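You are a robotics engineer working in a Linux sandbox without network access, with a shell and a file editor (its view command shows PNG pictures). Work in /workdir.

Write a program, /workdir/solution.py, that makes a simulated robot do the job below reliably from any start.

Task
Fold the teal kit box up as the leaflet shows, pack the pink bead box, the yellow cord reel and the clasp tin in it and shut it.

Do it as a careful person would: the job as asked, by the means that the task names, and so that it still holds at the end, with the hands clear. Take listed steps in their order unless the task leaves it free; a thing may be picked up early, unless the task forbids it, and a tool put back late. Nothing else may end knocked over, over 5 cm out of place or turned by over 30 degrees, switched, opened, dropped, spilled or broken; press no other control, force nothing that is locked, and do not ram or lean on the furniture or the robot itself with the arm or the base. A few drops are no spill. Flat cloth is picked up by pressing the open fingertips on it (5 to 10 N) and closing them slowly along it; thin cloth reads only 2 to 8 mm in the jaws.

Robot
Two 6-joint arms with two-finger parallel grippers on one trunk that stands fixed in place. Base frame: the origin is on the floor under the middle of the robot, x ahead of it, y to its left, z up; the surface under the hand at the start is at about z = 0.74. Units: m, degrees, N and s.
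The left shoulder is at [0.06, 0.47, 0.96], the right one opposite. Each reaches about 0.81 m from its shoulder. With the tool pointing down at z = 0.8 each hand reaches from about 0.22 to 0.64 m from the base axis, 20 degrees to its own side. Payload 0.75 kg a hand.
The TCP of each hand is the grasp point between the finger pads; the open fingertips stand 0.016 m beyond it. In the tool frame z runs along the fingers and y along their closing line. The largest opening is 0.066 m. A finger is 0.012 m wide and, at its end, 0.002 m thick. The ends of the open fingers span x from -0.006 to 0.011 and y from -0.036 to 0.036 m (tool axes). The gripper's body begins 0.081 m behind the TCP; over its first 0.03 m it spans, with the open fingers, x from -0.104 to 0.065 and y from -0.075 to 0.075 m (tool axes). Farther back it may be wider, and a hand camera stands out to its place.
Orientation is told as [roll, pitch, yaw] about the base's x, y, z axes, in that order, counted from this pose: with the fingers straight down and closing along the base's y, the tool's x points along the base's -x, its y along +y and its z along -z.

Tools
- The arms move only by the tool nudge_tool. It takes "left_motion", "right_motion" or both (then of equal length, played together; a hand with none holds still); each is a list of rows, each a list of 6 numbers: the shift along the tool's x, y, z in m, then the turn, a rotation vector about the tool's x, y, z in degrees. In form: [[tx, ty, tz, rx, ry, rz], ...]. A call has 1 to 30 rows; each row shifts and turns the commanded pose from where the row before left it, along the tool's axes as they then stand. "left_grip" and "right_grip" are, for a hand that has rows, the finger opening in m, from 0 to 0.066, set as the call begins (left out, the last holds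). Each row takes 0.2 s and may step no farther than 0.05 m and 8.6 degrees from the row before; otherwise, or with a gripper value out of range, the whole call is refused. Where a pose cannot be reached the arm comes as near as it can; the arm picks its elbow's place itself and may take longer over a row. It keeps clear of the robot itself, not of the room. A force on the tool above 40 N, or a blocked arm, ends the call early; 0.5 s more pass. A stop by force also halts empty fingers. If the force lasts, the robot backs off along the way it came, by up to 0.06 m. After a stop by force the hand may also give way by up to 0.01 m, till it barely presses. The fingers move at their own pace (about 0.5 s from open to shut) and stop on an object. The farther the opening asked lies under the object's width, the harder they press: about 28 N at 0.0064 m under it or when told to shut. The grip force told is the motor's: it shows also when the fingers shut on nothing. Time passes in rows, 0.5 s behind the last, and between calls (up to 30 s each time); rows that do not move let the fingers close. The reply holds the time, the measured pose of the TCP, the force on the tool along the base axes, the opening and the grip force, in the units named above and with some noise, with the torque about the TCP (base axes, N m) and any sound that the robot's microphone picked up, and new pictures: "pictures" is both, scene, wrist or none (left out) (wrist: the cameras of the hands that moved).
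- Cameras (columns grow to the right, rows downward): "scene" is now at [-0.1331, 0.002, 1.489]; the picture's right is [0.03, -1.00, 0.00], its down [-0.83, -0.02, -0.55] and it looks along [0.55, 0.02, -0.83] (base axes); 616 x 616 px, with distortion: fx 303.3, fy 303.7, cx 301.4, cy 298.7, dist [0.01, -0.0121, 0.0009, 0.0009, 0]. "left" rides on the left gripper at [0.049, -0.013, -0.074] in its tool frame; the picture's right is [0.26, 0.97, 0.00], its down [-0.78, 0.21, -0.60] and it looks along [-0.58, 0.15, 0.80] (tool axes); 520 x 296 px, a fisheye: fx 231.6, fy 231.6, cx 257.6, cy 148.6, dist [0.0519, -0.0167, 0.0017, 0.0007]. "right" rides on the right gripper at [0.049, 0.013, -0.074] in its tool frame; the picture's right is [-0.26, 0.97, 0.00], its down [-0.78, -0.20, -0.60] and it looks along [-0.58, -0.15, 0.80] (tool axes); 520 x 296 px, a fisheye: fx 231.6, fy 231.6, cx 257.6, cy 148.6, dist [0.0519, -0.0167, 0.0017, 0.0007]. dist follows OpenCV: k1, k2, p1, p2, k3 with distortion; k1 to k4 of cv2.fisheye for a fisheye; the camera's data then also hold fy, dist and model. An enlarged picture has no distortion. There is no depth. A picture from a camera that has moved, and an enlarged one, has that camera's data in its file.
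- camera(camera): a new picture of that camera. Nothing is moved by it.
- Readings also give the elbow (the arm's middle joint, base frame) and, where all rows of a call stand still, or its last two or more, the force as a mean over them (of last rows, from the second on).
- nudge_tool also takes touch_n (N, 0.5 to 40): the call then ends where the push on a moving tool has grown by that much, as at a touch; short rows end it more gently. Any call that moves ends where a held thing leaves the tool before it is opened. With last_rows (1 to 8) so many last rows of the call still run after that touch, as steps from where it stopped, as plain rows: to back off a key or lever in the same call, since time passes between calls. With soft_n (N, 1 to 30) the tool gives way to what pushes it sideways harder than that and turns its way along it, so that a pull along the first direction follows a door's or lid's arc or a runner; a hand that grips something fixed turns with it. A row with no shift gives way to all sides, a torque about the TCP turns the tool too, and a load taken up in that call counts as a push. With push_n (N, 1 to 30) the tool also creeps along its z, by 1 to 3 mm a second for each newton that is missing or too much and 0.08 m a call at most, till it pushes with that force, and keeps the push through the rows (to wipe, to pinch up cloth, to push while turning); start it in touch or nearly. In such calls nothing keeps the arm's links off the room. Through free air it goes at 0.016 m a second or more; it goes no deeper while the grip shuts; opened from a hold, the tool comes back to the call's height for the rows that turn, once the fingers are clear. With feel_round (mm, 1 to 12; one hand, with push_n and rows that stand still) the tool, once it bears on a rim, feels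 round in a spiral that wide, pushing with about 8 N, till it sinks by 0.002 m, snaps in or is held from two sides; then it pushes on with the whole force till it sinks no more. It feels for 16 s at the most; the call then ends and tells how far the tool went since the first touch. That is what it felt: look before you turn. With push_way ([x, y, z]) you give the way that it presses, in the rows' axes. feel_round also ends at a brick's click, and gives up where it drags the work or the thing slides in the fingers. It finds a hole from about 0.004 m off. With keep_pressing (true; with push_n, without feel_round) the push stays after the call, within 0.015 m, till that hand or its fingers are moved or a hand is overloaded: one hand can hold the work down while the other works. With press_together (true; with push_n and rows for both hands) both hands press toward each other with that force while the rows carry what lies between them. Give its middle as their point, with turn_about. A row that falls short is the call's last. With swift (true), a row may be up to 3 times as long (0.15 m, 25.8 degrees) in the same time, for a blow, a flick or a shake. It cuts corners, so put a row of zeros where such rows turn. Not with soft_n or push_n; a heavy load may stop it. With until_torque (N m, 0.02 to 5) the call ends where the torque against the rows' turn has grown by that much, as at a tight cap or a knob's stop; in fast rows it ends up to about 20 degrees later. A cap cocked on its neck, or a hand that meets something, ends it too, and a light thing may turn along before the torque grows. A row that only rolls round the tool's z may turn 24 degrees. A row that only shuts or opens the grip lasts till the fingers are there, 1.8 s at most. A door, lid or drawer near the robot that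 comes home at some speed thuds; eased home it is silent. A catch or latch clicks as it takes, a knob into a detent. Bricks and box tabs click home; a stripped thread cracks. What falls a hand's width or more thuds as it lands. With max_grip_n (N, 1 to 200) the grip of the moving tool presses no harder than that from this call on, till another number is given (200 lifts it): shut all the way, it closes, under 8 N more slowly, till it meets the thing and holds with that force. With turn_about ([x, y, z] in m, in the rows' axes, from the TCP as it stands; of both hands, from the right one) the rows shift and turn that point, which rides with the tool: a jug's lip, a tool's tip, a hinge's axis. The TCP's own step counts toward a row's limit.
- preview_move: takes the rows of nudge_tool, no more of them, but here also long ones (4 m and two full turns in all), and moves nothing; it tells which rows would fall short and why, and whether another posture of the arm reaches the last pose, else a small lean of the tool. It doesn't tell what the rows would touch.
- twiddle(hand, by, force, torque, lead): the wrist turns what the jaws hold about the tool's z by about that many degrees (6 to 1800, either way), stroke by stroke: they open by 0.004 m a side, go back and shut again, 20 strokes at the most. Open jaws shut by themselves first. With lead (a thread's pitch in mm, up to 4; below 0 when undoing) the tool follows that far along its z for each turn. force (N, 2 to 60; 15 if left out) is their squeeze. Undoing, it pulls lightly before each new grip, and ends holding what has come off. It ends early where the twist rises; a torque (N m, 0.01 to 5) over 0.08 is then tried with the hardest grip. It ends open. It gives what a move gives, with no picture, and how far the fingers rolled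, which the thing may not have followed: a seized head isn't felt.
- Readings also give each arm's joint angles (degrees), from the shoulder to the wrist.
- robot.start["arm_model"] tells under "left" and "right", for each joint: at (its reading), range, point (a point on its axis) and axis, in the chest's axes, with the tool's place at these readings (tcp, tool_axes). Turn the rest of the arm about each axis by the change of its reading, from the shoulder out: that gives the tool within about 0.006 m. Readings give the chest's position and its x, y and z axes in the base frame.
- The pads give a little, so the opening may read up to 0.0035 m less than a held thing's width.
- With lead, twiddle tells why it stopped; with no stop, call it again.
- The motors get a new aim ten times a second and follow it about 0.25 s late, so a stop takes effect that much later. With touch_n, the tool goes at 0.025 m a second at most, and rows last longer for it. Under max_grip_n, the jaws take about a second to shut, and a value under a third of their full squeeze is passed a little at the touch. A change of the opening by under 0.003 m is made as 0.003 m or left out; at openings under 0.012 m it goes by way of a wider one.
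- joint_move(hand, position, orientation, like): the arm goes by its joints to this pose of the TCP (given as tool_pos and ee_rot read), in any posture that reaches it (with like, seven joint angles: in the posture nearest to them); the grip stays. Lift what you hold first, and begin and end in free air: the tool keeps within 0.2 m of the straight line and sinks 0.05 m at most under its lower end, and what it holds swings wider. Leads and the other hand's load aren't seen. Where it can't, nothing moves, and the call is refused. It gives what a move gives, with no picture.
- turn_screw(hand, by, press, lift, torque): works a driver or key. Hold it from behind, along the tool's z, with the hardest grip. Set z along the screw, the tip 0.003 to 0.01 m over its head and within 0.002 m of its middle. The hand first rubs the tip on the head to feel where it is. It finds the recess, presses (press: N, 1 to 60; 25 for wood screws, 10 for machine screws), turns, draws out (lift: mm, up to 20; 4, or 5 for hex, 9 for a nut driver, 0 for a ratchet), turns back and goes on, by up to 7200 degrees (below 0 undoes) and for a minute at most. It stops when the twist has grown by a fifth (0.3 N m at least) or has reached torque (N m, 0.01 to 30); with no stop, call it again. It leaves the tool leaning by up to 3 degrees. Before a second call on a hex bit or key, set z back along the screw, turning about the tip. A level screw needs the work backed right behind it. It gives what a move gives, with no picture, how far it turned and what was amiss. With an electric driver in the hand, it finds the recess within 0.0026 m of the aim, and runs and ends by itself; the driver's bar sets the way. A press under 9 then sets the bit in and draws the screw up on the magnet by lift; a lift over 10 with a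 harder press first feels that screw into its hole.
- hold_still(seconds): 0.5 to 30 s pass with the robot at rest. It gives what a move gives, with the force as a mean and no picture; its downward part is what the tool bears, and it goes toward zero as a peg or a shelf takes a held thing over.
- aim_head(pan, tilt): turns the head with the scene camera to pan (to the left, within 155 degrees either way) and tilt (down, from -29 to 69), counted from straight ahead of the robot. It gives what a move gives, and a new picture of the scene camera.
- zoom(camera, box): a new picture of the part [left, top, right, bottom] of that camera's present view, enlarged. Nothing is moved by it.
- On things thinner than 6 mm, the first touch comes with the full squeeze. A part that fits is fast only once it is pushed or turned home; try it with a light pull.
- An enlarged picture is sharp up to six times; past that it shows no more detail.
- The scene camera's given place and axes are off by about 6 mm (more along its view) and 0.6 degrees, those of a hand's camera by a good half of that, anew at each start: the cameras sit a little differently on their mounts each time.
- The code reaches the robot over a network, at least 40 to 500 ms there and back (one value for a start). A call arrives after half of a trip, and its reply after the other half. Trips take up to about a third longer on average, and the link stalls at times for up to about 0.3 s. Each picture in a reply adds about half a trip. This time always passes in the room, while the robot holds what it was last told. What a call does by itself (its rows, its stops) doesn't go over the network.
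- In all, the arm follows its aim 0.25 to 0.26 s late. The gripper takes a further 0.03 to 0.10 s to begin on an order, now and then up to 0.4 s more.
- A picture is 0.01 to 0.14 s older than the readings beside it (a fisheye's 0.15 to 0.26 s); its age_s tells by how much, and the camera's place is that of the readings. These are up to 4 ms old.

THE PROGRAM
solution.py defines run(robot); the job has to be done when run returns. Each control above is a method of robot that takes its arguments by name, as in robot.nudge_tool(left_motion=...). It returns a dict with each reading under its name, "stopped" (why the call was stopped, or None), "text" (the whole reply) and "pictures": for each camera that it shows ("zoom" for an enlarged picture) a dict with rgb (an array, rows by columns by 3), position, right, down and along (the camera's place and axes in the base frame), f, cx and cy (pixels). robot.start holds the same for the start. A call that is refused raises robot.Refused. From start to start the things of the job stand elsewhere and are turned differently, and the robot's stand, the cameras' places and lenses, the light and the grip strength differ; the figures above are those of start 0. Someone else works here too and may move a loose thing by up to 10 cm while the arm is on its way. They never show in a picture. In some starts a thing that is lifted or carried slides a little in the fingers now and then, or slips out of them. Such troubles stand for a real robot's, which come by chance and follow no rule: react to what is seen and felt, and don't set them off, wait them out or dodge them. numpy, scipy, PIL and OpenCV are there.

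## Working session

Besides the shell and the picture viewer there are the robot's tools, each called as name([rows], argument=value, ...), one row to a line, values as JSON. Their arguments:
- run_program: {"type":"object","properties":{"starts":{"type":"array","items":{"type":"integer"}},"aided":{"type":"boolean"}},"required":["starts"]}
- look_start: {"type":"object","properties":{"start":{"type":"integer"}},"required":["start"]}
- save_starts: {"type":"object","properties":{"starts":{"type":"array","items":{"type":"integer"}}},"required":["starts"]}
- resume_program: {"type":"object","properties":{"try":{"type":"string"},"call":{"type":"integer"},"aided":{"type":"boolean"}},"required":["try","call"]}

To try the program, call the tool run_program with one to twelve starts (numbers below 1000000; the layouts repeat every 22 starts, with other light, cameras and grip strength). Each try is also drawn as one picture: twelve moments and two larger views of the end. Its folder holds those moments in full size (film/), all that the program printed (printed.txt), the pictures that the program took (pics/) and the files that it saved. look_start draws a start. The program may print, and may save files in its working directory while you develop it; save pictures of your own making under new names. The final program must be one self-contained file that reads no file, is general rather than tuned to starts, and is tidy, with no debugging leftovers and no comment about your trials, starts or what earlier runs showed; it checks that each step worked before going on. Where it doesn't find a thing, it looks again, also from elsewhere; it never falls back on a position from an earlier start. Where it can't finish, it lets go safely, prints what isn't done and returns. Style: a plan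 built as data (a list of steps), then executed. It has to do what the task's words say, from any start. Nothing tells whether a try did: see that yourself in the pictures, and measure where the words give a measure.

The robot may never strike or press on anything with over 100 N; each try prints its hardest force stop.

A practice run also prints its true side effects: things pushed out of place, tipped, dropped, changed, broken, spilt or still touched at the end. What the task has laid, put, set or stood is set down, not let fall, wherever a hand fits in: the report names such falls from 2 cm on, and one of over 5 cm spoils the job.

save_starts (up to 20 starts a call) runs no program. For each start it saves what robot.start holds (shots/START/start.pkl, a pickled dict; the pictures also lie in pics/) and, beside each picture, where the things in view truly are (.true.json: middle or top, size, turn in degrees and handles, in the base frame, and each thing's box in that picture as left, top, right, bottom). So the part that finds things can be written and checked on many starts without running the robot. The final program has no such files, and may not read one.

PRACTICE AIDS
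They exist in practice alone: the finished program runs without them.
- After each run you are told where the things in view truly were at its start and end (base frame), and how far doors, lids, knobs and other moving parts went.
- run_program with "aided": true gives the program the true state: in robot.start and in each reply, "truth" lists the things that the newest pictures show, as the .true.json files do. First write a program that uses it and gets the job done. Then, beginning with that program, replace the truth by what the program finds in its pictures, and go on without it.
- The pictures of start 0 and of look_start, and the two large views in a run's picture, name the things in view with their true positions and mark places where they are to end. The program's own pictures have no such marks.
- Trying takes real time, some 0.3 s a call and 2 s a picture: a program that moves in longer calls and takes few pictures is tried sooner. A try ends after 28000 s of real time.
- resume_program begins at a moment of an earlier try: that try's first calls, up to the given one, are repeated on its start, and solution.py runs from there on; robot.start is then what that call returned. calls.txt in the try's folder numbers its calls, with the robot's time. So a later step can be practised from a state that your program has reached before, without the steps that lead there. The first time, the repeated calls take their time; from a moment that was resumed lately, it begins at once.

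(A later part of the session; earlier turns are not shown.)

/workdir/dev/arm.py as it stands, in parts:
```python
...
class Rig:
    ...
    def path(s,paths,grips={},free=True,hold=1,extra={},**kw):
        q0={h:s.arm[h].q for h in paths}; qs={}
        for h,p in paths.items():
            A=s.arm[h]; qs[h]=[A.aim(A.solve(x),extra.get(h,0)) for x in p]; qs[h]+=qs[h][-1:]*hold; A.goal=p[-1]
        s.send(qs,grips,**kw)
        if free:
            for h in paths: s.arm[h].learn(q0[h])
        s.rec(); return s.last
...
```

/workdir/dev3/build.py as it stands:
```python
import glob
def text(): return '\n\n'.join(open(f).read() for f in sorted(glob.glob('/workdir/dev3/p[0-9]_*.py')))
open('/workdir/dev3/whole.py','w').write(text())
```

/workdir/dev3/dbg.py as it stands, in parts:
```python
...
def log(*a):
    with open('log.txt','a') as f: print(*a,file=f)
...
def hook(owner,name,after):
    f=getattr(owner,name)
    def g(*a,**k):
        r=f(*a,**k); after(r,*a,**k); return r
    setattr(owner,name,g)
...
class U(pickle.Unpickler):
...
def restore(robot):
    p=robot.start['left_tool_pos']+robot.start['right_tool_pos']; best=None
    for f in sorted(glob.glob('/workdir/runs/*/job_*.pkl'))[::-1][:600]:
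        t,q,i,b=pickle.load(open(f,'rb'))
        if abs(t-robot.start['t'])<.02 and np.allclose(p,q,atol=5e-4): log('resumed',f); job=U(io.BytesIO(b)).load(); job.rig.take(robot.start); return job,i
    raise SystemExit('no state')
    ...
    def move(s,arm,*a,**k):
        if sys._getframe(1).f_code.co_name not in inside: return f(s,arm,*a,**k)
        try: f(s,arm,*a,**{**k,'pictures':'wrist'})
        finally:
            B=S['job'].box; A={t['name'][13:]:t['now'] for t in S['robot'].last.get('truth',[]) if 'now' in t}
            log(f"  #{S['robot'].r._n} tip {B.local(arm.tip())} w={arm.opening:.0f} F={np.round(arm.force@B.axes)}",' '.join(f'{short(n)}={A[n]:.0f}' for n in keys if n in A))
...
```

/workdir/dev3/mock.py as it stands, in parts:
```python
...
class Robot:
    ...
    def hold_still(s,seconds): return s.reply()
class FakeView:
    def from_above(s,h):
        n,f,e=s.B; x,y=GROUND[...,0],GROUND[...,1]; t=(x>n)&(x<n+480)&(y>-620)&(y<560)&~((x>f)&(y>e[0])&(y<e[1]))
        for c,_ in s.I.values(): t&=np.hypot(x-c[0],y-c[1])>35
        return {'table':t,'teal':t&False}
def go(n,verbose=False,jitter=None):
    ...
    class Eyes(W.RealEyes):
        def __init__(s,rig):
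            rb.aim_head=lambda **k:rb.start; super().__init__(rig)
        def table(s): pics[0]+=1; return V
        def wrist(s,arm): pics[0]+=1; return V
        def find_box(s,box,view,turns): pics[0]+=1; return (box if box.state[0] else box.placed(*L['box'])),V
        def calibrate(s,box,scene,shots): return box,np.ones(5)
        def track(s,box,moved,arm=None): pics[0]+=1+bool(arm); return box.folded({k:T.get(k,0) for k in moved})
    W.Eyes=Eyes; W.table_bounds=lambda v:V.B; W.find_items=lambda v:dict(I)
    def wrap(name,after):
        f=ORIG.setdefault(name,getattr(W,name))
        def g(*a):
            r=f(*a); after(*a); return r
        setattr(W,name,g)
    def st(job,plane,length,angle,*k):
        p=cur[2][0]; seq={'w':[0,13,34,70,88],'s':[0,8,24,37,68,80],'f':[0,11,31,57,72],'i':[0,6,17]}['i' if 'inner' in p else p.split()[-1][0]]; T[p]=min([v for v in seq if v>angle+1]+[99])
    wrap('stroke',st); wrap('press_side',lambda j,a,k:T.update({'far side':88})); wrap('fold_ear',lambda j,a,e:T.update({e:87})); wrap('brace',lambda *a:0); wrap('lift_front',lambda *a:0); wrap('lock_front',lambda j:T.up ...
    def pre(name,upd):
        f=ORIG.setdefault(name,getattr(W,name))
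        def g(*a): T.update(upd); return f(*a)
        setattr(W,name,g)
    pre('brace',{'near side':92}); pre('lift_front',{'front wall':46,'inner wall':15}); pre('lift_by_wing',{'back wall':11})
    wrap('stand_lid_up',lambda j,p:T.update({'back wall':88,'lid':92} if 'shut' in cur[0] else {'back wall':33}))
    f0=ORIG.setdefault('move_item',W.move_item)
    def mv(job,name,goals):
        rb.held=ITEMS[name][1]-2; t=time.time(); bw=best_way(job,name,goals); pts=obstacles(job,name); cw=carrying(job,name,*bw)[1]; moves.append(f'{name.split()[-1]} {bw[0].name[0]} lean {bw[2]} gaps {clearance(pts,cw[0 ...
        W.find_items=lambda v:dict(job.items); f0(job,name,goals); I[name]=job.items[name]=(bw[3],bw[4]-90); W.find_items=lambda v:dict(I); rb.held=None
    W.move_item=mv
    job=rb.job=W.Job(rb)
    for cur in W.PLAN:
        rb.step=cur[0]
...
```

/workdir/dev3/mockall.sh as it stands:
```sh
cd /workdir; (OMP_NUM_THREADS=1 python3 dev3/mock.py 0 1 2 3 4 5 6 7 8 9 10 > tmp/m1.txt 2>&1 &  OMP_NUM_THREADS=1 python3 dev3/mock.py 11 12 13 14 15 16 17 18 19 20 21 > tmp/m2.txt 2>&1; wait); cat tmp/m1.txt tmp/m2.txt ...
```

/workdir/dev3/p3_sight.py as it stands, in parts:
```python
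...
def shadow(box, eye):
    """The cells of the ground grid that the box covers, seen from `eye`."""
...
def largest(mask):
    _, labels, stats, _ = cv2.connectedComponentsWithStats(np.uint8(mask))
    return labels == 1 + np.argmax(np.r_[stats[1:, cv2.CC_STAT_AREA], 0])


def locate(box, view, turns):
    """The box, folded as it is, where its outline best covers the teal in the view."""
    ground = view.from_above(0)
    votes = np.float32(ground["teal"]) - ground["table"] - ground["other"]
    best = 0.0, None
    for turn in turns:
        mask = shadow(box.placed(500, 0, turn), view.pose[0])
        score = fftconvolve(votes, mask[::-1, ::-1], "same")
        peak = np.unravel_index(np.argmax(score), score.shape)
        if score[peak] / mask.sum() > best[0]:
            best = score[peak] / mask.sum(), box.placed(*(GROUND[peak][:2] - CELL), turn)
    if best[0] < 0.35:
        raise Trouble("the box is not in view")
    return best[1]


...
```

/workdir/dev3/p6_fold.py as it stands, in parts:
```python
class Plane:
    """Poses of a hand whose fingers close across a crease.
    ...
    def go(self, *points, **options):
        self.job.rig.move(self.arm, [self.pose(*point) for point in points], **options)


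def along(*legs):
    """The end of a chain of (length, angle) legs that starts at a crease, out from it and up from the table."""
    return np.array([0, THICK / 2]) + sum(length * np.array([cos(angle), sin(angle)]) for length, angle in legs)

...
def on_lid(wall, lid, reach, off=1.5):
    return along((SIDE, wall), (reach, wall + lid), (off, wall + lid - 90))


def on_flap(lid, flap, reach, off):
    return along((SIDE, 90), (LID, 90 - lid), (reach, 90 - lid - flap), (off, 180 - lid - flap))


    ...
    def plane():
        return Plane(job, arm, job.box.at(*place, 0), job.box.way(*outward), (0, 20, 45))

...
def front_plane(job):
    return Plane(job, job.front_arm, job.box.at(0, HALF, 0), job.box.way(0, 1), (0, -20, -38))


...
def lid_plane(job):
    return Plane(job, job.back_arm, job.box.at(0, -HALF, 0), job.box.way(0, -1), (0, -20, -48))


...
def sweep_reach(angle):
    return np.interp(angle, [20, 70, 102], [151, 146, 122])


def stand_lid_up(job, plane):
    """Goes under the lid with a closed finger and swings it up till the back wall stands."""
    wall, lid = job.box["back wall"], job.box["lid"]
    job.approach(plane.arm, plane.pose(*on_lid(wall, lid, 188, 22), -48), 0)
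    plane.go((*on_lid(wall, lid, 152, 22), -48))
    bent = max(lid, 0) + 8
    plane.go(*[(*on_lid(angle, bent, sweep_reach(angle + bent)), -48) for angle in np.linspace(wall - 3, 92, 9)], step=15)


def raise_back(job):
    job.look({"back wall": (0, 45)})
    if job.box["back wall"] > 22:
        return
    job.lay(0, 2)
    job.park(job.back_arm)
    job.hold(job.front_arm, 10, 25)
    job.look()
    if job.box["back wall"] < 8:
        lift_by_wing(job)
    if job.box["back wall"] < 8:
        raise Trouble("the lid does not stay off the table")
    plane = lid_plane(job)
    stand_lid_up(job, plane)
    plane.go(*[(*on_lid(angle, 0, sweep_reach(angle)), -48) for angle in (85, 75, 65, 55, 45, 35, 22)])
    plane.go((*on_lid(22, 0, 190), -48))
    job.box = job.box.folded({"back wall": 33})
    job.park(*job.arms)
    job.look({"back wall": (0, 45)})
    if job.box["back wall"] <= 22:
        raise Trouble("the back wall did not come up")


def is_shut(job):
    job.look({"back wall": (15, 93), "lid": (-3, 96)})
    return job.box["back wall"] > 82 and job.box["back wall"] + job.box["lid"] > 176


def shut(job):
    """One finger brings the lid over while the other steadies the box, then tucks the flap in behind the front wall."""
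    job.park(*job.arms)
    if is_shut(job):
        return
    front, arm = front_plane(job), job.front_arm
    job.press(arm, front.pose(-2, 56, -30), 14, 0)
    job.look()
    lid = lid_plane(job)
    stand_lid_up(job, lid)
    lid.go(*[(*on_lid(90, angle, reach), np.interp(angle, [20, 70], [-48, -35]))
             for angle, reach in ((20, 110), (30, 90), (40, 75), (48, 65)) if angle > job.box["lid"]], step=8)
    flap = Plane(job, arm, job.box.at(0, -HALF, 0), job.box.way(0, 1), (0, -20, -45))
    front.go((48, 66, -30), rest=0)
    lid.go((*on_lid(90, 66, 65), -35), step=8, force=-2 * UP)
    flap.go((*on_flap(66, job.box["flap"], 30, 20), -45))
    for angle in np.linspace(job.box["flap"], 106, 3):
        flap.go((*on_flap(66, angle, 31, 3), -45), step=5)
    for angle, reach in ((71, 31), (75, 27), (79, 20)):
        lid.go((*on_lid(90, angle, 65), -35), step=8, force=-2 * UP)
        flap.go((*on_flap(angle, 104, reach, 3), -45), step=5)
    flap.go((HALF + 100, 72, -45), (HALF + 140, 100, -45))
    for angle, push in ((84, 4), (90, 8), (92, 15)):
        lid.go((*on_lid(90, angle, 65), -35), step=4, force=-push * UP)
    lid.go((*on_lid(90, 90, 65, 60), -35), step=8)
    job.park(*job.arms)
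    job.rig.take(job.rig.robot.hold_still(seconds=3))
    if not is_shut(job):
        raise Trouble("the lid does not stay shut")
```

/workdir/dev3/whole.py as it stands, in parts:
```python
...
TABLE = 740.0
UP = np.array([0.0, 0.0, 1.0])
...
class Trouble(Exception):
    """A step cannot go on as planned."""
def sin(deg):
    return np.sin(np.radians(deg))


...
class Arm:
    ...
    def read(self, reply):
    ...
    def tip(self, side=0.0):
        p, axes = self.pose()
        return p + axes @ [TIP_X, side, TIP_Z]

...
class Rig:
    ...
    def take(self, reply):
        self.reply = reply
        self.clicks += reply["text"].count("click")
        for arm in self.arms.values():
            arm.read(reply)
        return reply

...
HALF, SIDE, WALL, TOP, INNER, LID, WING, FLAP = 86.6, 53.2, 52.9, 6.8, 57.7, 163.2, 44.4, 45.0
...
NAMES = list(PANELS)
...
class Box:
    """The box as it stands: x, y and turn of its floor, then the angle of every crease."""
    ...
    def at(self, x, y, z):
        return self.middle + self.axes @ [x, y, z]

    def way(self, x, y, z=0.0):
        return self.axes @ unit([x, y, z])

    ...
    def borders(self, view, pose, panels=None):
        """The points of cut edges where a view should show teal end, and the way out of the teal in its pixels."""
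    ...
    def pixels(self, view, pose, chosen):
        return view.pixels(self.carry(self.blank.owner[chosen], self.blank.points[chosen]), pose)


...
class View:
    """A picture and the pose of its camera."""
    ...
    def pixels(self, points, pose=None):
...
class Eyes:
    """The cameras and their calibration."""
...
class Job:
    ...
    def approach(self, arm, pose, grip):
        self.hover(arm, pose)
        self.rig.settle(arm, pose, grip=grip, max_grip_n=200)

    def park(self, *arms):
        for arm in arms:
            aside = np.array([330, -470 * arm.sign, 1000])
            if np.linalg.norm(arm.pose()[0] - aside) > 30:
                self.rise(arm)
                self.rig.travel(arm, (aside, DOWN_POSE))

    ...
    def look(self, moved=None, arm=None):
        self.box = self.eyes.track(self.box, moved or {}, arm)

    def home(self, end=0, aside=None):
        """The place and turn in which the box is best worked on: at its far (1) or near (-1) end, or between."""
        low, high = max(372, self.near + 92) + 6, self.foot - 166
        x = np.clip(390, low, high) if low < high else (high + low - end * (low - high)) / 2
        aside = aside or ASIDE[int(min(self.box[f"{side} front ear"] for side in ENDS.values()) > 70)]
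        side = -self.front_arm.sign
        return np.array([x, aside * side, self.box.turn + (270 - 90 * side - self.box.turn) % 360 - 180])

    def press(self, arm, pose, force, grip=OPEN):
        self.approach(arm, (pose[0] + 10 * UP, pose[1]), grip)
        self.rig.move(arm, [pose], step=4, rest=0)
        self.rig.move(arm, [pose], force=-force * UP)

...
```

```bash
cd /workdir && dev/l 068
```

```text
resumed /workdir/runs/066_start8/job_0238.pkl
=== 14 pack the pink bead box #2 t=1206 real=1
   items #3 box [534. 458.] err [2. 2.] z10 0deg
   look 92 #4 [403.7  59.2   1.5] err [0.7 1.  0.2]
   way left [386.   0.] [376.   83.4] 47
   items #8 box [532. 458.] err [0. 2.] z10 0deg
  #12 tip [137.3 393.8   3.9] w=66 F=[-0. -1.  1.] 
  #13 tip [136.9 393.9   3.4] w=47 F=[1. 0. 5.] 
  #15 tip [-29.   25.4  76.5] w=47 F=[-3.  3. -1.] 
  #16 tip [-29.   24.7  19.1] w=47 F=[ 1. -1.  1.] 
  #17 tip [-29.2  24.7   7. ] w=47 F=[ 1. -0.  3.] 
  #18 tip [-28.8  24.5   7.1] w=57 F=[-2.  1. -1.] 
  #19 tip [-29.3  24.5  75.7] w=57 F=[ 0.  1. -2.] 
   items #22 box [378.  86.] err [3. 4.] z13 -4deg
## done: pack the pink bead box
=== 15 pack the yellow cord reel #23 t=1254 real=30
   items #24 reel [666. 230.] err [0. 2.] z10
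   look 88 #25 [403.7  59.2   1.5] err [0.7 1.  0.2]
   way left [ 80 -20] [440.3  36.2] 47
   items #30 reel [666. 230.] err [0. 2.] z10
  #32 tip [269.5 164.7   4.9] w=66 F=[-7.  3.  1.] 
  #33 tip [270.2 165.    4.9] w=49 F=[ 0. -1.  3.] 
  #34 tip [ 37.1 -24.6  75. ] w=49 F=[ 3. -3. -2.] 
  #35 tip [ 36.9 -25.   20.7] w=49 F=[ 0. -1.  1.] 
  #36 tip [ 36.1 -23.3   8.5] w=49 F=[-3.  3.  4.] 
  #37 tip [ 36.3 -23.3   8.6] w=59 F=[-1.  1. -0.] 
  #38 tip [ 36.1 -25.3  76.2] w=59 F=[ 1.  0. -3.] 
   items #41 reel [442.  38.] err [3. 0.] z13
## done: pack the yellow cord reel
=== 16 pack the clasp tin #42 t=1297 real=58
   items #43 tin [ 612. -288.] err [1. 4.] z9
   look 88 #44 [403.8  59.2   1.6] err [0.8 0.9 0.2]
   way right [80  0] [377.1  11.4] 151
   items #47 tin [ 612. -290.] err [1. 2.] z9
  #51 tip [ 196.9 -353.2    2.7] w=66 F=[-0.  0.  0.] 
  #52 tip [ 197.  -352.7    1.6] w=45 F=[ 3.  1. 11.] 
  #54 tip [-28.5 -47.7  74.7] w=45 F=[-5. -6. -1.] 
  #55 tip [-27.7 -45.3  20.9] w=45 F=[-1. -1.  6.] 
  #56 tip [-25.7 -42.9  18.5] w=45 F=[-1. -1. 12.] 
  #57 tip [-28.6 -46.4   5.3] w=55 F=[-1. -3.  2.] 
  #58 tip [-29.  -47.   73.7] w=55 F=[-1. -2. -2.] 
   items #61 tin [382.  20.] err [3. 4.] z12
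## done: pack the clasp tin
=== 17 shut the lid #62 t=1348 real=92
   look 88 #63 [404.   59.4   1.6] err [1.  1.2 0.3] bw=31 lid=0(-1)
   look 87 #69 [404.8  59.3   1.8] err [1.4 0.9 0.1]
  #72 aim [187.1  88.6] f1=[188.3  88. ] f2=[188.3  88. ] a=-48 w=0 F=[1. 1.] lid=-1 lf=68 llw=88 rlw=91
  #73 aim [-22.2 176.3] f1=[-20.8 176.1] f2=[-20.8 176.1] a=-48 w=0 F=[3. 1.] bw=90 lid=9 lf=68 llw=88 rlw=91
  #74 aim [-47.3  99.3] f1=[-47.9 102.9] f2=[-47.9 102.9] a=-41 w=0 F=[3. 2.] bw=90 lid=46 lf=68 llw=88 rlw=91
  #75 aim [48 66] f1=[47.1 64.4] f2=[47.1 64.4] a=-30 w=0 F=[-2. -2.] bw=90 lid=47 lf=68 llw=88 rlw=91
  #76 aim [-58.8  82.5] f1=[-57.4  82.7] f2=[-57.4  82.7] a=-35 w=0 F=[4. 3.] bw=90 lid=66 lf=68 llw=88 rlw=91
  #77 aim [184.4 113.9] f1=[185.  112.1] f2=[185.  112.1] a=-45 w=0 F=[-2. -1.] bw=90 lid=67 lf=68 llw=88 rlw=91
  #78 aim [173.1 101.2] f1=[172.8 100.5] f2=[172.8 100.5] a=-45 w=0 F=[2. 1.] bw=90 lid=67 lf=68 llw=88 rlw=91
  #79 aim [165.6  94.7] f1=[166.3  94.2] f2=[166.3  94.2] a=-45 w=0 F=[3. 2.] bw=90 lid=68 lf=84 llw=88 rlw=91
  #80 aim [156.4  90.8] f1=[158.6  90.4] f2=[158.6  90.4] a=-45 w=0 F=[5. 2.] bw=86 lid=74 lf=94 llw=88 rlw=91
  #81 aim [-61.   77.3] f1=[-59.1  76.6] f2=[-59.1  76.6] a=-35 w=0 F=[7. 4.] bw=86 lid=78 lf=87 llw=88 rlw=91
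  #82 aim [160.   77.2] f1=[162.9  76.5] f2=[162.9  76.5] a=-45 w=0 F=[2. 2.] bw=86 lid=78 lf=88 llw=88 rlw=91
  #83 aim [-62.4  73. ] f1=[-61.1  76.7] f2=[-61.1  76.7] a=-35 w=0 F=[7. 7.] bw=88 lid=76 lf=90 llw=88 rlw=91
  #84 aim [161.1  70. ] f1=[164.8  69. ] f2=[164.8  69. ] a=-45 w=0 F=[2. 3.] bw=89 lid=75 lf=93 llw=88 rlw=91
  #85 aim [-63.5  68.6] f1=[-63.6  77. ] f2=[-63.6  77. ] a=-35 w=0 F=[10. 10.] bw=90 lid=73 lf=95 llw=88 rlw=91
  #86 aim [162.2  65.7] f1=[165.7  64.8] f2=[165.7  64.8] a=-45 w=0 F=[3. 2.] bw=90 lid=74 lf=95 llw=88 rlw=91
  #87 aim [226.6 100. ] f1=[227.8  98.2] f2=[227.8  98.2] a=-45 w=0 F=[-2. -3.] bw=90 lid=74 lf=95 llw=88 rlw=91
  #88 aim [-64.5  63. ] f1=[-67.   76.4] f2=[-67.   76.4] a=-36 w=0 F=[ 8. 13.] bw=90 lid=74 lf=95 llw=88 rlw=91
  #89 aim [-65.   56.2] f1=[-68.5  76.3] f2=[-68.5  76.3] a=-36 w=0 F=[ 9. 19.] bw=90 lid=74 lf=95 llw=88 rlw=91
  #90 aim [-65.   53.9] f1=[-68.7  76.1] f2=[-68.7  76.1] a=-36 w=0 F=[ 8. 30.] bw=90 lid=74 lf=95 llw=88 rlw=91
  #91 aim [-65.  114.7] f1=[-64.4 113.9] f2=[-64.4 113.9] a=-35 w=0 F=[ 1. -2.] bw=82 lid=59 lf=69 llw=88 rlw=91
   look 77 #97 [405.6  66.5   2. ] err [0.6 1.3 0. ] bw=48 lid=46(44)
## trouble (shut the lid): the lid does not stay shut
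GAVE UP
```

```bash
cd /workdir && cat > tmp/tr.py <<'E'
import sys,glob,pickle,time; sys.path.insert(0,'/workdir/dev3')
from whole import *
np.set_printoptions(precision=1,suppress=True,linewidth=200)
def load(f):
    st,moved,vs,truth=pickle.load(open(f,'rb')); views=[]
    for raw,pose,focal,centre,fish in vs:
        v=View(dict(rgb=raw,right=pose[1][:,0],down=pose[1][:,1],along=pose[1][:,2],position=pose[0]/1000,f=focal[0],fy=focal[1],cx=centre[0],cy=centre[1],dist=fish,model='fisheye' if fish is not None else None)); v.raw=raw; views.append(v)
    return Box(st),moved,views,truth
def track(box,moved,views):
    e=Eyes.__new__(Eyes); e.scene=lambda *a:views[0]; e.wrist=lambda a:views[1]
    return e.track(box,moved,len(views)>1)
def draw(boxes,views,out='/workdir/tmp/a.png'):
    ims=[]
    for v in views:
        im=np.ascontiguousarray(v.raw[...,::-1]).copy()
        for b,c in zip(boxes,[(0,0,255),(0,255,255)]):
            ch,_=b.borders(v,v.pose)
            for p in b.pixels(v,v.pose,ch): cv2.circle(im,tuple(np.int32(p.round())),1,c,-1)
        ims.append(im)
    H=max(i.shape[0] for i in ims); cv2.imwrite(out,np.hstack([np.pad(i,((0,H-i.shape[0]),(0,0),(0,0))) for i in ims]))
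if __name__=='__main__':
    f=glob.glob(f'/workdir/runs/{sys.argv[1]}*/tr_{int(sys.argv[2]):04d}.pkl')[0]; box,moved,views,truth=load(f); t=time.time()
    r=track(box,moved,views); print(moved,'\n',{n:round(r[n]) for n in NAMES[1:]},r.state[:3],'\n',truth,time.time()-t); draw([r],views)
E
python3 tmp/tr.py 068 97
```

```text
{'back wall': (15, 93), 'lid': (-3, 96)} 
 {'front wall': 92, 'wall top': 83, 'inner wall': 96, 'back wall': 48, 'lid': 46, 'flap': 69, 'far side': 92, 'far front ear': 90, 'far back ear': 86, 'far wing': 88, 'near side': 90, 'near front ear': 90, 'near back ear': 88, 'near wing': 92} [405.6  66.5   2. ] 
 (array([405. ,  65.2,   2. ]), {'wall top': 82.1, 'front wall': 89.5, 'inner wall': 97.0, 'lid': 44.2}) 2.383101463317871
```

View /workdir/tmp/a.png

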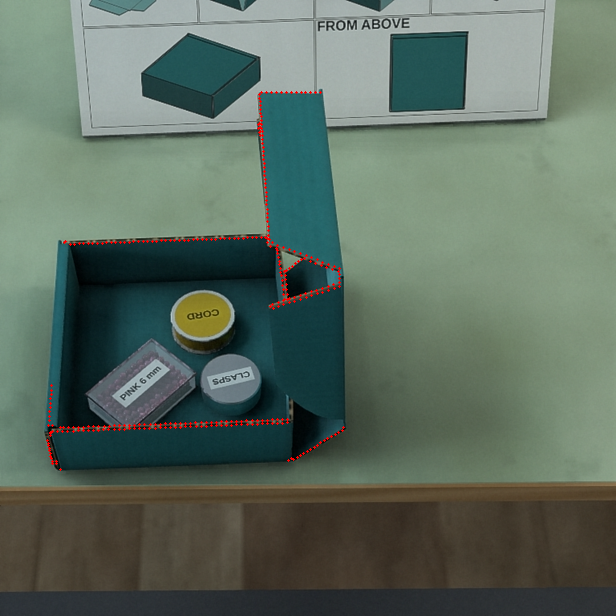

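```bash
cd /workdir && python3 - <<'E'
p='dev3/p6_fold.py'; s=open(p).read()
a=s.index('def stand_lid_up'); b=s.index('def raise_back')
s=s[:a]+'''def stand_lid_up(job, plane, width):
    """Goes under the lid with a finger and swings it up till the back wall stands."""
    wall, lid = job.box["back wall"], job.box["lid"]
    job.approach(plane.arm, plane.pose(*on_lid(wall, lid, 188, 22), -48, width), width)
    plane.go((*on_lid(wall, lid, 152, 22), -48, width))
    bent = max(lid, 0) + 8
    plane.go(*[(*on_lid(angle, bent, sweep_reach(angle + bent)), -48, width) for angle in np.linspace(wall - 3, 92, 9)],
             step=15)


'''+s[b:]
s=s.replace("    stand_lid_up(job, plane)\n","    stand_lid_up(job, plane, 0)\n")
a=s.index('def shut(')
s=s[:a]+'''def fork(angle):
    """One fingertip on the lid and the other behind the back wall."""
    out, up = on_lid(90, angle, 50)
    return out, up, -np.degrees(np.arccos((1 - out) / 62)), 62


def shut(job):
    """One hand brings the lid over and backs its hinge; the other tucks the flap in and presses the lid home."""
    job.park(*job.arms)
    if is_shut(job):
        return
    job.press(job.front_arm, front_plane(job).pose(-2, 56, -30), 14, 0)
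    job.look()
    back, front = lid_plane(job), Plane(job, job.front_arm, job.box.at(0, -HALF, 0), job.box.way(0, 1), (0, -20, -45))
    stand_lid_up(job, back, 62)
    back.go(*[(*on_lid(90, max(angle, job.box["lid"]), reach), -48, 62) for angle, reach in ((20, 110), (30, 90), (40, 70))],
            fork(max(50, job.box["lid"])), step=8)
    front.go((2 * HALF + 48, 66, -30), rest=0)
    back.go(fork(58), fork(66), step=6, force=-3 * UP)
    front.go((*on_flap(66, job.box["flap"], 30, 20), -45))
    front.go(*[(*on_flap(66, angle, 32, 3), -45) for angle in np.linspace(job.box["flap"], 100, 3)], step=5)
    for angle, reach in ((66, 33), (69, 33), (71, 33), (73, 33), (75, 31), (77, 27), (79, 22)):
        back.go(fork(angle), force=-5 * UP)
        front.go((*on_flap(angle, 107, reach, 3), -45), step=5, force=-4 * front.outward)
    front.go((186, 72, -45), (188, 114, -45), (148, 114, -45), (148, 92, -45), step=12)
    for height, push in ((80, 2), (68, 3), (57, 5), (54, 8)):
        front.go((148, height, -45), step=4, force=-push * UP)
        if front.arm.tip()[2] > TABLE + height + 7:
            raise Trouble("the lid catches on a wall")
    front.go((148, 90, -45), step=8)
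    out, up, lean, width = fork(79)
    back.go((out + 25, up + 22, lean, width), step=8)
    job.park(*job.arms)
    job.rig.take(job.rig.robot.hold_still(seconds=3))
    if not is_shut(job):
        raise Trouble("the lid does not stay shut")
'''
open(p,'w').write(s)
p='dev3/mock.py'; s=open(p).read()
s=s.replace("wrap('stand_lid_up',lambda j,p:","wrap('stand_lid_up',lambda j,p,w:")
open(p,'w').write(s)
E
python3 dev3/build.py; python3 dev3/mock.py 8 1 19 | cut -c1-260
```

```text
8 calls 658 rows 2085 pics 148 body z=16(k wall up:1244) boxT=24(r wing up:1016) hands=27(k wall up:1240) hands shut=102(t the lid:1288) leaflet=21(cord reel:1475) leafletT=72(cord reel:1475) platform=195(r side up:1015) zT=44(r wing up:1016)
8    box l lean 0 gaps 99/78 h14 0.1s; box l lean 0 gaps 78/7 h73 0.3s; reel l lean -20 gaps 74/13 h73 0.3s; tin r lean 0 gaps 49/10 h160 0.5s
1 calls 675 rows 2163 pics 151 body z=16(k wall up:1244) boxT=24(r wing up:1016) hands=27(k wall up:1240) hands shut=102(t the lid:1288) leaflet=12(cord reel:1475) leafletT=53(cord reel:1475) platform=187(r side up:1015) zT=44(r wing up:1016)
1    box l lean 0 gaps 99/99 h14 0.1s; tin r lean 0 gaps 99/99 h14 0.2s; box l lean 0 gaps 99/11 h184 0.5s; reel l lean -20 gaps 42/11 h94 0.5s; tin r lean 10 gaps 99/6 h73 0.4s
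19 calls 753 rows 2418 pics 161 body z=16(k wall up:1244) boxT=25(r wing up:1016) hands=27(k wall up:1240) hands shut=102(t the lid:1288) leaflet=-5(r side up:1015) leafletT=22(work area:1455) platform=176(r side up:1015) zT=44(r wing up:1016)
19    box l lean 0 gaps 42/83 h14 0.1s; reel l lean 0 gaps 72/54 h14 0.1s; tin r lean 0 gaps 99/99 h14 0.3s; box l lean 0 gaps 64/7 h73 0.3s; reel l lean -10 gaps 86/12 h72 0.4s; tin r lean 0 gaps 99/10 h184 0.6s
```

resume_program(try="068_start8", call=753, aided=true)

```text
start 8: the program crashed; ended at 1349 s after 0 calls; force stops 0; side effects: none; picture: runs/069_start8/film.png
truly, at the start (base frame, m): teal kit box middle [0.446, 0.062, 0.741], turned 180.0 degrees; pink bead box middle [0.488, 0.357, 0.75], turned -105.0 degrees; teal kit box inside top [0.446, 0.06, 0.743], turned 180.0 degrees; yellow cord reel middle [0.666, 0.228, 0.75], turned 134.0 degrees; clasp tin middle [0.611, -0.292, 0.749], turned 34.0 degrees; teal kit box right lid wing middle [0.344, -0.163, 0.741], turned to 0.0 degrees (shut 90.0, open 0.0); teal kit box right back ear middle [0.333, -0.051, 0.741], turned to 0.0 degrees (shut 90.0, open 0.0); teal kit box lid middle [0.446, -0.16, 0.741], turned to 0.0 degrees (shut 90.0, open 0.0); teal kit box back wall middle [0.446, -0.052, 0.741], turned to -0.0 degrees (shut 90.0, open 0.0); teal kit box right front ear middle [0.333, 0.174, 0.741], turned to -0.0 degrees (shut 90.0, open 0.0); teal kit box wall top middle [0.446, 0.205, 0.741], turned to -0.0 degrees (shut 90.0, open 0.0); teal kit box inner wall middle [0.446, 0.234, 0.741], turned to -0.0 degrees (shut 90.0, open 0.0); teal kit box front wall middle [0.446, 0.175, 0.741], turned to -0.0 degrees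 (shut 90.0, open 0.0); teal kit box lid flap middle [0.446, -0.263, 0.741], turned to 0.0 degrees (shut 90.0, open 0.0); teal kit box right side middle [0.333, 0.062, 0.741], turned to -0.0 degrees (shut 90.0, open 0.0); teal kit box left lid wing middle [0.549, -0.163, 0.741], turned to 0.0 degrees (shut 90.0, open 0.0)
truly, at the end (base frame, m): teal kit box middle [0.403, 0.058, 0.741], turned -178.0 degrees; pink bead box middle [0.375, 0.082, 0.753], turned -44.0 degrees; teal kit box inside top [0.403, 0.056, 0.743], turned -178.0 degrees; yellow cord reel middle [0.439, 0.037, 0.753], turned 94.0 degrees; clasp tin middle [0.377, 0.014, 0.752], turned 105.0 degrees; teal kit box lid flap middle [0.41, -0.21, 0.874], turned to 68.5 degrees (shut 90.0, open 0.0); teal kit box right lid wing middle [0.327, -0.138, 0.831], turned to 90.8 degrees (shut 90.0, open 0.0); teal kit box lid middle [0.409, -0.144, 0.811], turned to -0.8 degrees (shut 90.0, open 0.0); teal kit box wall top middle [0.401, 0.142, 0.795], turned to 82.1 degrees (shut 90.0, open 0.0); teal kit box front wall middle [0.401, 0.145, 0.768], turned to 89.5 degrees (shut 90.0, open 0.0); teal kit box left lid wing middle [0.491, -0.134, 0.831], turned to 88.0 degrees (shut 90.0, open 0.0); teal kit box inner wall middle [0.401, 0.138, 0.769], turned to 97.1 degrees (shut 90.0, open 0.0); resin bangle middle [0.58, -0.78, 0.889], turned 0.0 degrees
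truly, parts that move: teal kit box right lid wing turns from 90 (shut) to 0 (open) degrees: 0 at the start, 0 to 90.8 on the way, 90.8 at the end; teal kit box right back ear turns from 90 (shut) to 0 (open) degrees: 0 at the start, 0 to 87.9 on the way, 87.9 at the end; teal kit box lid turns from 90 (shut) to 0 (open) degrees: 0 at the start, -0.8 to 0 on the way, -0.8 at the end; teal kit box back wall turns from 90 (shut) to 0 (open) degrees: -0 at the start, -0 to 31.6 on the way, 31.6 at the end; teal kit box right front ear turns from 90 (shut) to 0 (open) degrees: -0 at the start, -0 to -0 on the way, -0 at the end; teal kit box wall top turns from 90 (shut) to 0 (open) degrees: -0 at the start, -0 to 82.1 on the way, 82.1 at the end; teal kit box inner wall turns from 90 (shut) to 0 (open) degrees: -0 at the start, -0 to 97.1 on the way, 97.1 at the end; teal kit box front wall turns from 90 (shut) to 0 (open) degrees: -0 at the start, -0 to 89.5 on the way, 89.5 at the end
no state
```

```bash
cd /workdir && dev/l 069 | sed 's/ llw=88 rlw=91//'
```

```text
cat: /workdir/runs/069_start8/log.txt: No such file or directory
```

```bash
cd /workdir && python3 - <<'E'
import pickle,glob
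for f in sorted(glob.glob('runs/068*/job_*.pkl')):
    t,q,i,b=pickle.load(open(f,'rb')); print(f,t,q,i)
E
sed -n 750,756p runs/068_start8/calls.txt | cut -c1-200; tail -3 runs/069_start8/calls.txt | cut -c1-200
```

```text
runs/068_start8/job_0002.pkl 1205.5 [0.3286, 0.4692, 0.9996, 0.3292, -0.473, 0.9996] 14
runs/068_start8/job_0023.pkl 1254.0 [0.3301, 0.4688, 0.9993, 0.327, -0.4739, 1.001] 15
runs/068_start8/job_0042.pkl 1297.0 [0.3296, 0.4686, 0.9993, 0.3267, -0.4741, 1.0017] 16
runs/068_start8/job_0062.pkl 1348.4 [0.3278, 0.4688, 1.0012, 0.33, -0.4728, 0.9998] 17
750 1342.2 s nudge_tool
751 1345.0 s joint_move
752 1345.4 s zoom
753 1348.4 s hold_still
754 1348.8 s zoom
755 1353.1 s joint_move
756 1355.6 s nudge_tool
751 1345.4 s joint_move
752 1345.9 s zoom
753 1348.8 s hold_still
```

```bash
cd /workdir && sed -i "s/abs(t-robot.start\['t'\])<.02 and np.allclose(p,q,atol=5e-4)/abs(t-robot.start['t'])<1.1 and np.allclose(p,q,atol=3e-3)/" dev3/dbg.py && grep -n "1.1 and" dev3/dbg.py | cut -c1-120
```

```text
78:        if abs(t-robot.start['t'])<1.1 and np.allclose(p,q,atol=3e-3): log('resumed',f); job=U(io.BytesIO(b)).load();
```

resume_program(try="068_start8", call=753, aided=true)

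```text
start 8: the program ran to its end; ended at 1443 s after 45 calls; force stops 0; side effects: none; picture: runs/070_start8/film.png
truly, at the start (base frame, m): teal kit box middle [0.446, 0.062, 0.741], turned 180.0 degrees; pink bead box middle [0.488, 0.357, 0.75], turned -105.0 degrees; teal kit box inside top [0.446, 0.06, 0.743], turned 180.0 degrees; yellow cord reel middle [0.666, 0.228, 0.75], turned 134.0 degrees; clasp tin middle [0.611, -0.292, 0.749], turned 34.0 degrees; teal kit box right lid wing middle [0.344, -0.163, 0.741], turned to 0.0 degrees (shut 90.0, open 0.0); teal kit box right back ear middle [0.333, -0.051, 0.741], turned to 0.0 degrees (shut 90.0, open 0.0); teal kit box lid middle [0.446, -0.16, 0.741], turned to 0.0 degrees (shut 90.0, open 0.0); teal kit box back wall middle [0.446, -0.052, 0.741], turned to -0.0 degrees (shut 90.0, open 0.0); teal kit box right front ear middle [0.333, 0.174, 0.741], turned to -0.0 degrees (shut 90.0, open 0.0); teal kit box wall top middle [0.446, 0.205, 0.741], turned to -0.0 degrees (shut 90.0, open 0.0); teal kit box inner wall middle [0.446, 0.234, 0.741], turned to -0.0 degrees (shut 90.0, open 0.0); teal kit box front wall middle [0.446, 0.175, 0.741], turned to -0.0 degrees (shut 90.0, open 0.0); teal kit box lid flap middle [0.446, -0.263, 0.741], turned to 0.0 degrees (shut 90.0, open 0.0); teal kit box right side middle [0.333, 0.062, 0.741], turned to -0.0 degrees (shut 90.0, open 0.0); teal kit box left lid wing middle [0.549, -0.163, 0.741], turned to 0.0 degrees (shut 90.0, open 0.0)
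truly, at the end (base frame, m): teal kit box middle [0.406, 0.048, 0.741], turned -178.0 degrees; pink bead box middle [0.377, 0.072, 0.753], turned -43.0 degrees; teal kit box inside top [0.406, 0.046, 0.743], turned -178.0 degrees; teal kit box wall top middle [0.403, 0.131, 0.795], turned to 82.1 degrees (shut 90.0, open 0.0); teal kit box lid flap middle [0.405, 0.075, 0.913], turned to -77.8 degrees (shut 90.0, open 0.0); teal kit box right front ear middle [0.346, 0.129, 0.768], turned to 89.6 degrees (shut 90.0, open 0.0); resin bangle middle [0.58, -0.78, 0.889], turned 0.0 degrees; teal kit box front wall middle [0.403, 0.135, 0.768], turned to 89.5 degrees (shut 90.0, open 0.0); teal kit box inner wall middle [0.403, 0.127, 0.769], turned to 97.0 degrees (shut 90.0, open 0.0)
truly, parts that move: teal kit box right lid wing turns from 90 (shut) to 0 (open) degrees: 0 at the start, 0 to 90.8 on the way, 90.3 at the end; teal kit box right back ear turns from 90 (shut) to 0 (open) degrees: 0 at the start, 0 to 104.9 on the way, 89.1 at the end; teal kit box lid turns from 90 (shut) to 0 (open) degrees: 0 at the start, -0.8 to 95 on the way, 60.4 at the end; teal kit box back wall turns from 90 (shut) to 0 (open) degrees: -0 at the start, -0 to 91.1 on the way, 82.4 at the end; teal kit box right front ear turns from 90 (shut) to 0 (open) degrees: -0 at the start, -0 to 89.6 on the way, 89.6 at the end; teal kit box wall top turns from 90 (shut) to 0 (open) degrees: -0 at the start, -0 to 82.1 on the way, 82.1 at the end; teal kit box inner wall turns from 90 (shut) to 0 (open) degrees: -0 at the start, -0 to 97.1 on the way, 97 at the end; teal kit box front wall turns from 90 (shut) to 0 (open) degrees: -0 at the start, -0 to 89.5 on the way, 89.5 at the end
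```

```bash
cd /workdir && dev/l 070 | sed 's/ llw=88 rlw=91//'
```

```text
resumed /workdir/runs/068_start8/job_0062.pkl
=== 17 shut the lid #2 t=1350 real=1
   look 87 #3 [403.9  59.2   1.6] err [0.9 0.9 0.2] bw=31 lid=0(-1)
   look 85 #9 [405.5  59.    1.9] err [2.1 0.8 0.4]
  #12 aim [186.6  89.7] f1=[188.2  88.6] f2=[229.5  42.8] a=-48 w=62 F=[1. 2.] lid=-1 lf=68
  #13 aim [-22.5 176.2] f1=[-21.  175.4] f2=[ 20.1 129.8] a=-48 w=61 F=[3. 0.] bw=90 lid=10 lf=68
  #14 aim [-37.3  88. ] f1=[-40.6 110.8] f2=[-5.3 62.5] a=-54 w=60 F=[10. 21.] bw=91 lid=40 lf=68
  #15 aim [221.2  66. ] f1=[220.5  63.9] f2=[220.5  63.9] a=-30 w=0 F=[-2. -2.] bw=91 lid=39 lf=68
  #16 aim [-45.1  76.4] f1=[-47.7 100.7] f2=[-4.5 59.4] a=-44 w=60 F=[ 9. 21.] bw=91 lid=45 lf=68
  #17 aim [184.5 114.1] f1=[185.3 112.4] f2=[185.3 112.4] a=-45 w=0 F=[-2. -2.] bw=91 lid=45 lf=68
  #18 aim [159.7  90.8] f1=[159.7  89.8] f2=[159.7  89.8] a=-45 w=0 F=[2. 1.] bw=91 lid=45 lf=68
  #19 aim [-45.1  76.4] f1=[-49.3 101. ] f2=[-6.2 59.6] a=-44 w=60 F=[ 6. 21.] bw=91 lid=45 lf=68
  #20 aim [156.1  88.7] f1=[150.6  90.3] f2=[150.6  90.3] a=-45 w=0 F=[1. 2.] bw=91 lid=45 lf=68
  #21 aim [-46.1  74. ] f1=[-49.6  99. ] f2=[-5.7 58.8] a=-42 w=60 F=[ 3. 20.] bw=91 lid=47 lf=68
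  #22 aim [157.7  80.5] f1=[153.2  82.5] f2=[153.2  82.5] a=-46 w=0 F=[-0.  1.] bw=91 lid=47 lf=68
  #23 aim [-46.8  72.4] f1=[-49.4  96.3] f2=[-4.5 56.7] a=-42 w=60 F=[ 4. 20.] bw=91 lid=49 lf=68
  #24 aim [158.5  75. ] f1=[154.3  76.2] f2=[154.3  76.2] a=-46 w=0 F=[-2.  1.] bw=91 lid=49 lf=68
  #25 aim [-47.4  70.8] f1=[-50.1  90.1] f2=[-1.8 49.3] a=-40 w=63 F=[ 5. 16.] bw=90 lid=55 lf=66
  #26 aim [159.1  69.4] f1=[158.1  66.8] f2=[158.1  66.8] a=-45 w=0 F=[ 3. -1.] bw=88 lid=59 lf=65
  #27 aim [-47.9  69.1] f1=[-49.3  87.1] f2=[-0.5 47.2] a=-39 w=63 F=[ 8. 18.] bw=87 lid=61 lf=63
  #28 aim [159.6  65.9] f1=[159.7  62.7] f2=[159.7  62.7] a=-45 w=0 F=[ 4. -1.] bw=86 lid=62 lf=63
  #29 aim [-48.4  67.4] f1=[-49.4  86.1] f2=[-0.2 46.9] a=-39 w=63 F=[ 8. 18.] bw=86 lid=63 lf=62
  #30 aim [160.1  64.3] f1=[160.7  60.3] f2=[160.7  60.3] a=-45 w=0 F=[ 6. -2.] bw=86 lid=63 lf=62
  #31 aim [-48.8  65.7] f1=[-49.9  85.3] f2=[-0.5 46.8] a=-38 w=63 F=[ 9. 18.] bw=86 lid=63 lf=62
  #32 aim [160.9  63.6] f1=[161.8  59.4] f2=[161.8  59.4] a=-45 w=0 F=[ 4. -2.] bw=87 lid=63 lf=62
  #33 aim [148  92] f1=[150.3  91.1] f2=[150.3  91.1] a=-45 w=0 F=[4. 4.] bw=87 lid=87 lf=-113 llw=88
  #34 aim [148  80] f1=[151.1  77.6] f2=[151.1  77.6] a=-44 w=0 F=[4. 3.] bw=88 lid=92 lf=-117 llw=88
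  #35 aim [148  68] f1=[149.2  67.1] f2=[149.2  67.1] a=-45 w=0 F=[2. 5.] bw=88 lid=95 lf=-125 llw=88
  #36 aim [148  57] f1=[149.2  59.1] f2=[149.2  59.1] a=-45 w=0 F=[ 2. 10.] bw=88 lid=95 lf=-140 llw=88
  #37 aim [148  54] f1=[148.9  58.9] f2=[148.9  58.9] a=-45 w=0 F=[ 5. 16.] bw=88 lid=95 lf=-140 llw=88 rlw=90
  #38 aim [148  90] f1=[149.4  85.8] f2=[149.4  85.8] a=-45 w=0 F=[ 2. -2.] bw=87 lid=90 lf=-114 llw=88 rlw=90
  #39 aim [-23.8  87.7] f1=[-24.6  86.6] f2=[24.9 49.9] a=-37 w=62 F=[-3. -1.] bw=83 lid=63 lf=-78 llw=88 rlw=90
   look 58 #45 [407.6  45.9   2. ] err [ 1.5 -1.8  0. ] bw=93 lid=87 flap=69(-78)
## done: shut the lid
=== end #46 t=1442 real=66
```

```bash
cd /workdir && python3 - <<'E'
p='dev3/p6_fold.py'; s=open(p).read()
s=s.replace('''    back.go(*[(*on_lid(90, max(angle, job.box["lid"]), reach), -48, 62) for angle, reach in ((20, 110), (30, 90), (40, 70))],
            fork(max(50, job.box["lid"])), step=8)
    front.go((2 * HALF + 48, 66, -30), rest=0)
    back.go(fork(58), fork(66), step=6, force=-3 * UP)
''','''    back.go(*[(*on_lid(90, angle, 36 / sin(angle)), -48, 62) for angle in (20, 26, 34, 46)], step=8)
    front.go((2 * HALF + 48, 66, -30), rest=0)
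    back.go(fork(56), fork(66), step=6, force=-3 * UP)
    back.check(fork(66), "the lid does not come over")
''')
s=s.replace('''        if front.arm.tip()[2] > TABLE + height + 7:
            raise Trouble("the lid catches on a wall")
''','''        front.check((148, height, -45), "the lid catches on a wall")
''')
s=s.replace('''        self.job.rig.move(self.arm, [self.pose(*point) for point in points], **options)
''','''        self.job.rig.move(self.arm, [self.pose(*point) for point in points], **options)

    def check(self, point, complaint):
        if self.arm.pose()[0][2] > self.pose(*point)[0][2] + 8:
            raise Trouble(complaint)
''')
s=s.replace('''    return job.box["back wall"] > 82 and job.box["back wall"] + job.box["lid"] > 176
''','''    level = job.box["back wall"] > 82 and job.box["back wall"] + job.box["lid"] > 176
    return level and misfit(job.box, job.eyes.table()) < 0.03
''')
open(p,'w').write(s)
p='dev3/p3_sight.py'; s=open(p).read()
s=s.replace('''def locate(box''','''def misfit(box, view):
    """How much of what a view shows at the box is at odds with it: teal beyond its outline, or other things within."""
    ground, mask = view.from_above(0), shadow(box, view.pose[0])
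    wide, narrow = cv2.dilate(mask, np.ones((7, 7))) > 0, cv2.erode(mask, np.ones((7, 7))) > 0
    stray = largest(ground["teal"] | narrow) & ~wide | narrow & (ground["other"] | ground["table"])
    return cv2.morphologyEx(np.uint8(stray), cv2.MORPH_OPEN, np.ones((3, 3))).sum() / mask.sum()


def locate(box''')
open(p,'w').write(s)
E
python3 dev3/build.py; cat >> dev3/dbg.py <<'E'
hook(W,'misfit',lambda r,*a:log('   misfit %.3f'%r))
E
sed -i 's/W.table_bounds=lambda v:V.B;/W.table_bounds=lambda v:V.B; W.misfit=lambda *a:0;/' dev3/mock.py
cd tmp; python3 -c "
from tr import *
for r,n in (('070',45),('068',97),('068',63)):
    box,moved,views,truth=load(glob.glob(f'/workdir/runs/{r}*/tr_{n:04d}.pkl')[0]); b=track(box,moved,views); print(b['back wall'],b['lid'],misfit(b,views[0]))"
```

```text
92.52151867602022 86.9526612474035 0.22353279631760645
47.78949053366422 46.05132222556242 0.11987381703470032
30.644159126245146 0.163057559518489 0.08589145923124285
```

resume_program(try="068_start8", call=753, aided=true)

```text
start 8: the program ran to its end; ended at 1446 s after 47 calls; force stops 0; side effects: none; picture: runs/071_start8/film.png
truly, at the start (base frame, m): teal kit box middle [0.446, 0.062, 0.741], turned 180.0 degrees; pink bead box middle [0.488, 0.357, 0.75], turned -105.0 degrees; teal kit box inside top [0.446, 0.06, 0.743], turned 180.0 degrees; yellow cord reel middle [0.666, 0.228, 0.75], turned 134.0 degrees; clasp tin middle [0.611, -0.292, 0.749], turned 34.0 degrees; teal kit box right lid wing middle [0.344, -0.163, 0.741], turned to 0.0 degrees (shut 90.0, open 0.0); teal kit box right back ear middle [0.333, -0.051, 0.741], turned to 0.0 degrees (shut 90.0, open 0.0); teal kit box lid middle [0.446, -0.16, 0.741], turned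 to 0.0 degrees (shut 90.0, open 0.0); teal kit box back wall middle [0.446, -0.052, 0.741], turned to -0.0 degrees (shut 90.0, open 0.0); teal kit box right front ear middle [0.333, 0.174, 0.741], turned to -0.0 degrees (shut 90.0, open 0.0); teal kit box wall top middle [0.446, 0.205, 0.741], turned to -0.0 degrees (shut 90.0, open 0.0); teal kit box inner wall middle [0.446, 0.234, 0.741], turned to -0.0 degrees (shut 90.0, open 0.0); teal kit box front wall middle [0.446, 0.175, 0.741], turned to -0.0 degrees (shut 90.0, open 0.0); teal kit box lid flap middle [0.446, -0.263, 0.741], turned to 0.0 degrees (shut 90.0, open 0.0); teal kit box right side middle [0.333, 0.062, 0.741], turned to -0.0 degrees (shut 90.0, open 0.0); teal kit box left lid wing middle [0.549, -0.163, 0.741], turned to 0.0 degrees (shut 90.0, open 0.0)
truly, at the end (base frame, m): teal kit box middle [0.403, 0.057, 0.741], turned -178.0 degrees; teal kit box inside top [0.403, 0.055, 0.743], turned -178.0 degrees; teal kit box wall top middle [0.4, 0.14, 0.795], turned to 82.1 degrees (shut 90.0, open 0.0); teal kit box right front ear middle [0.343, 0.138, 0.768], turned to 89.6 degrees (shut 90.0, open 0.0); teal kit box front wall middle [0.4, 0.143, 0.768], turned to 89.5 degrees (shut 90.0, open 0.0); teal kit box inner wall middle [0.4, 0.136, 0.769], turned to 97.0 degrees (shut 90.0, open 0.0); resin bangle middle [0.58, -0.78, 0.889], turned 0.0 degrees; teal kit box lid flap middle [0.401, 0.132, 0.766], turned to 85.3 degrees (shut 90.0, open 0.0)
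truly, parts that move: teal kit box right lid wing turns from 90 (shut) to 0 (open) degrees: 0 at the start, 0 to 90.8 on the way, 90.6 at the end; teal kit box right back ear turns from 90 (shut) to 0 (open) degrees: 0 at the start, 0 to 90 on the way, 89.5 at the end; teal kit box lid turns from 90 (shut) to 0 (open) degrees: 0 at the start, -0.8 to 94.5 on the way, 94.5 at the end; teal kit box back wall turns from 90 (shut) to 0 (open) degrees: -0 at the start, -0 to 90.5 on the way, 87.7 at the end; teal kit box right front ear turns from 90 (shut) to 0 (open) degrees: -0 at the start, -0 to 89.6 on the way, 89.6 at the end; teal kit box wall top turns from 90 (shut) to 0 (open) degrees: -0 at the start, -0 to 82.1 on the way, 82.1 at the end; teal kit box inner wall turns from 90 (shut) to 0 (open) degrees: -0 at the start, -0 to 97.1 on the way, 97 at the end; teal kit box front wall turns from 90 (shut) to 0 (open) degrees: -0 at the start, -0 to 89.7 on the way, 89.5 at the end
```

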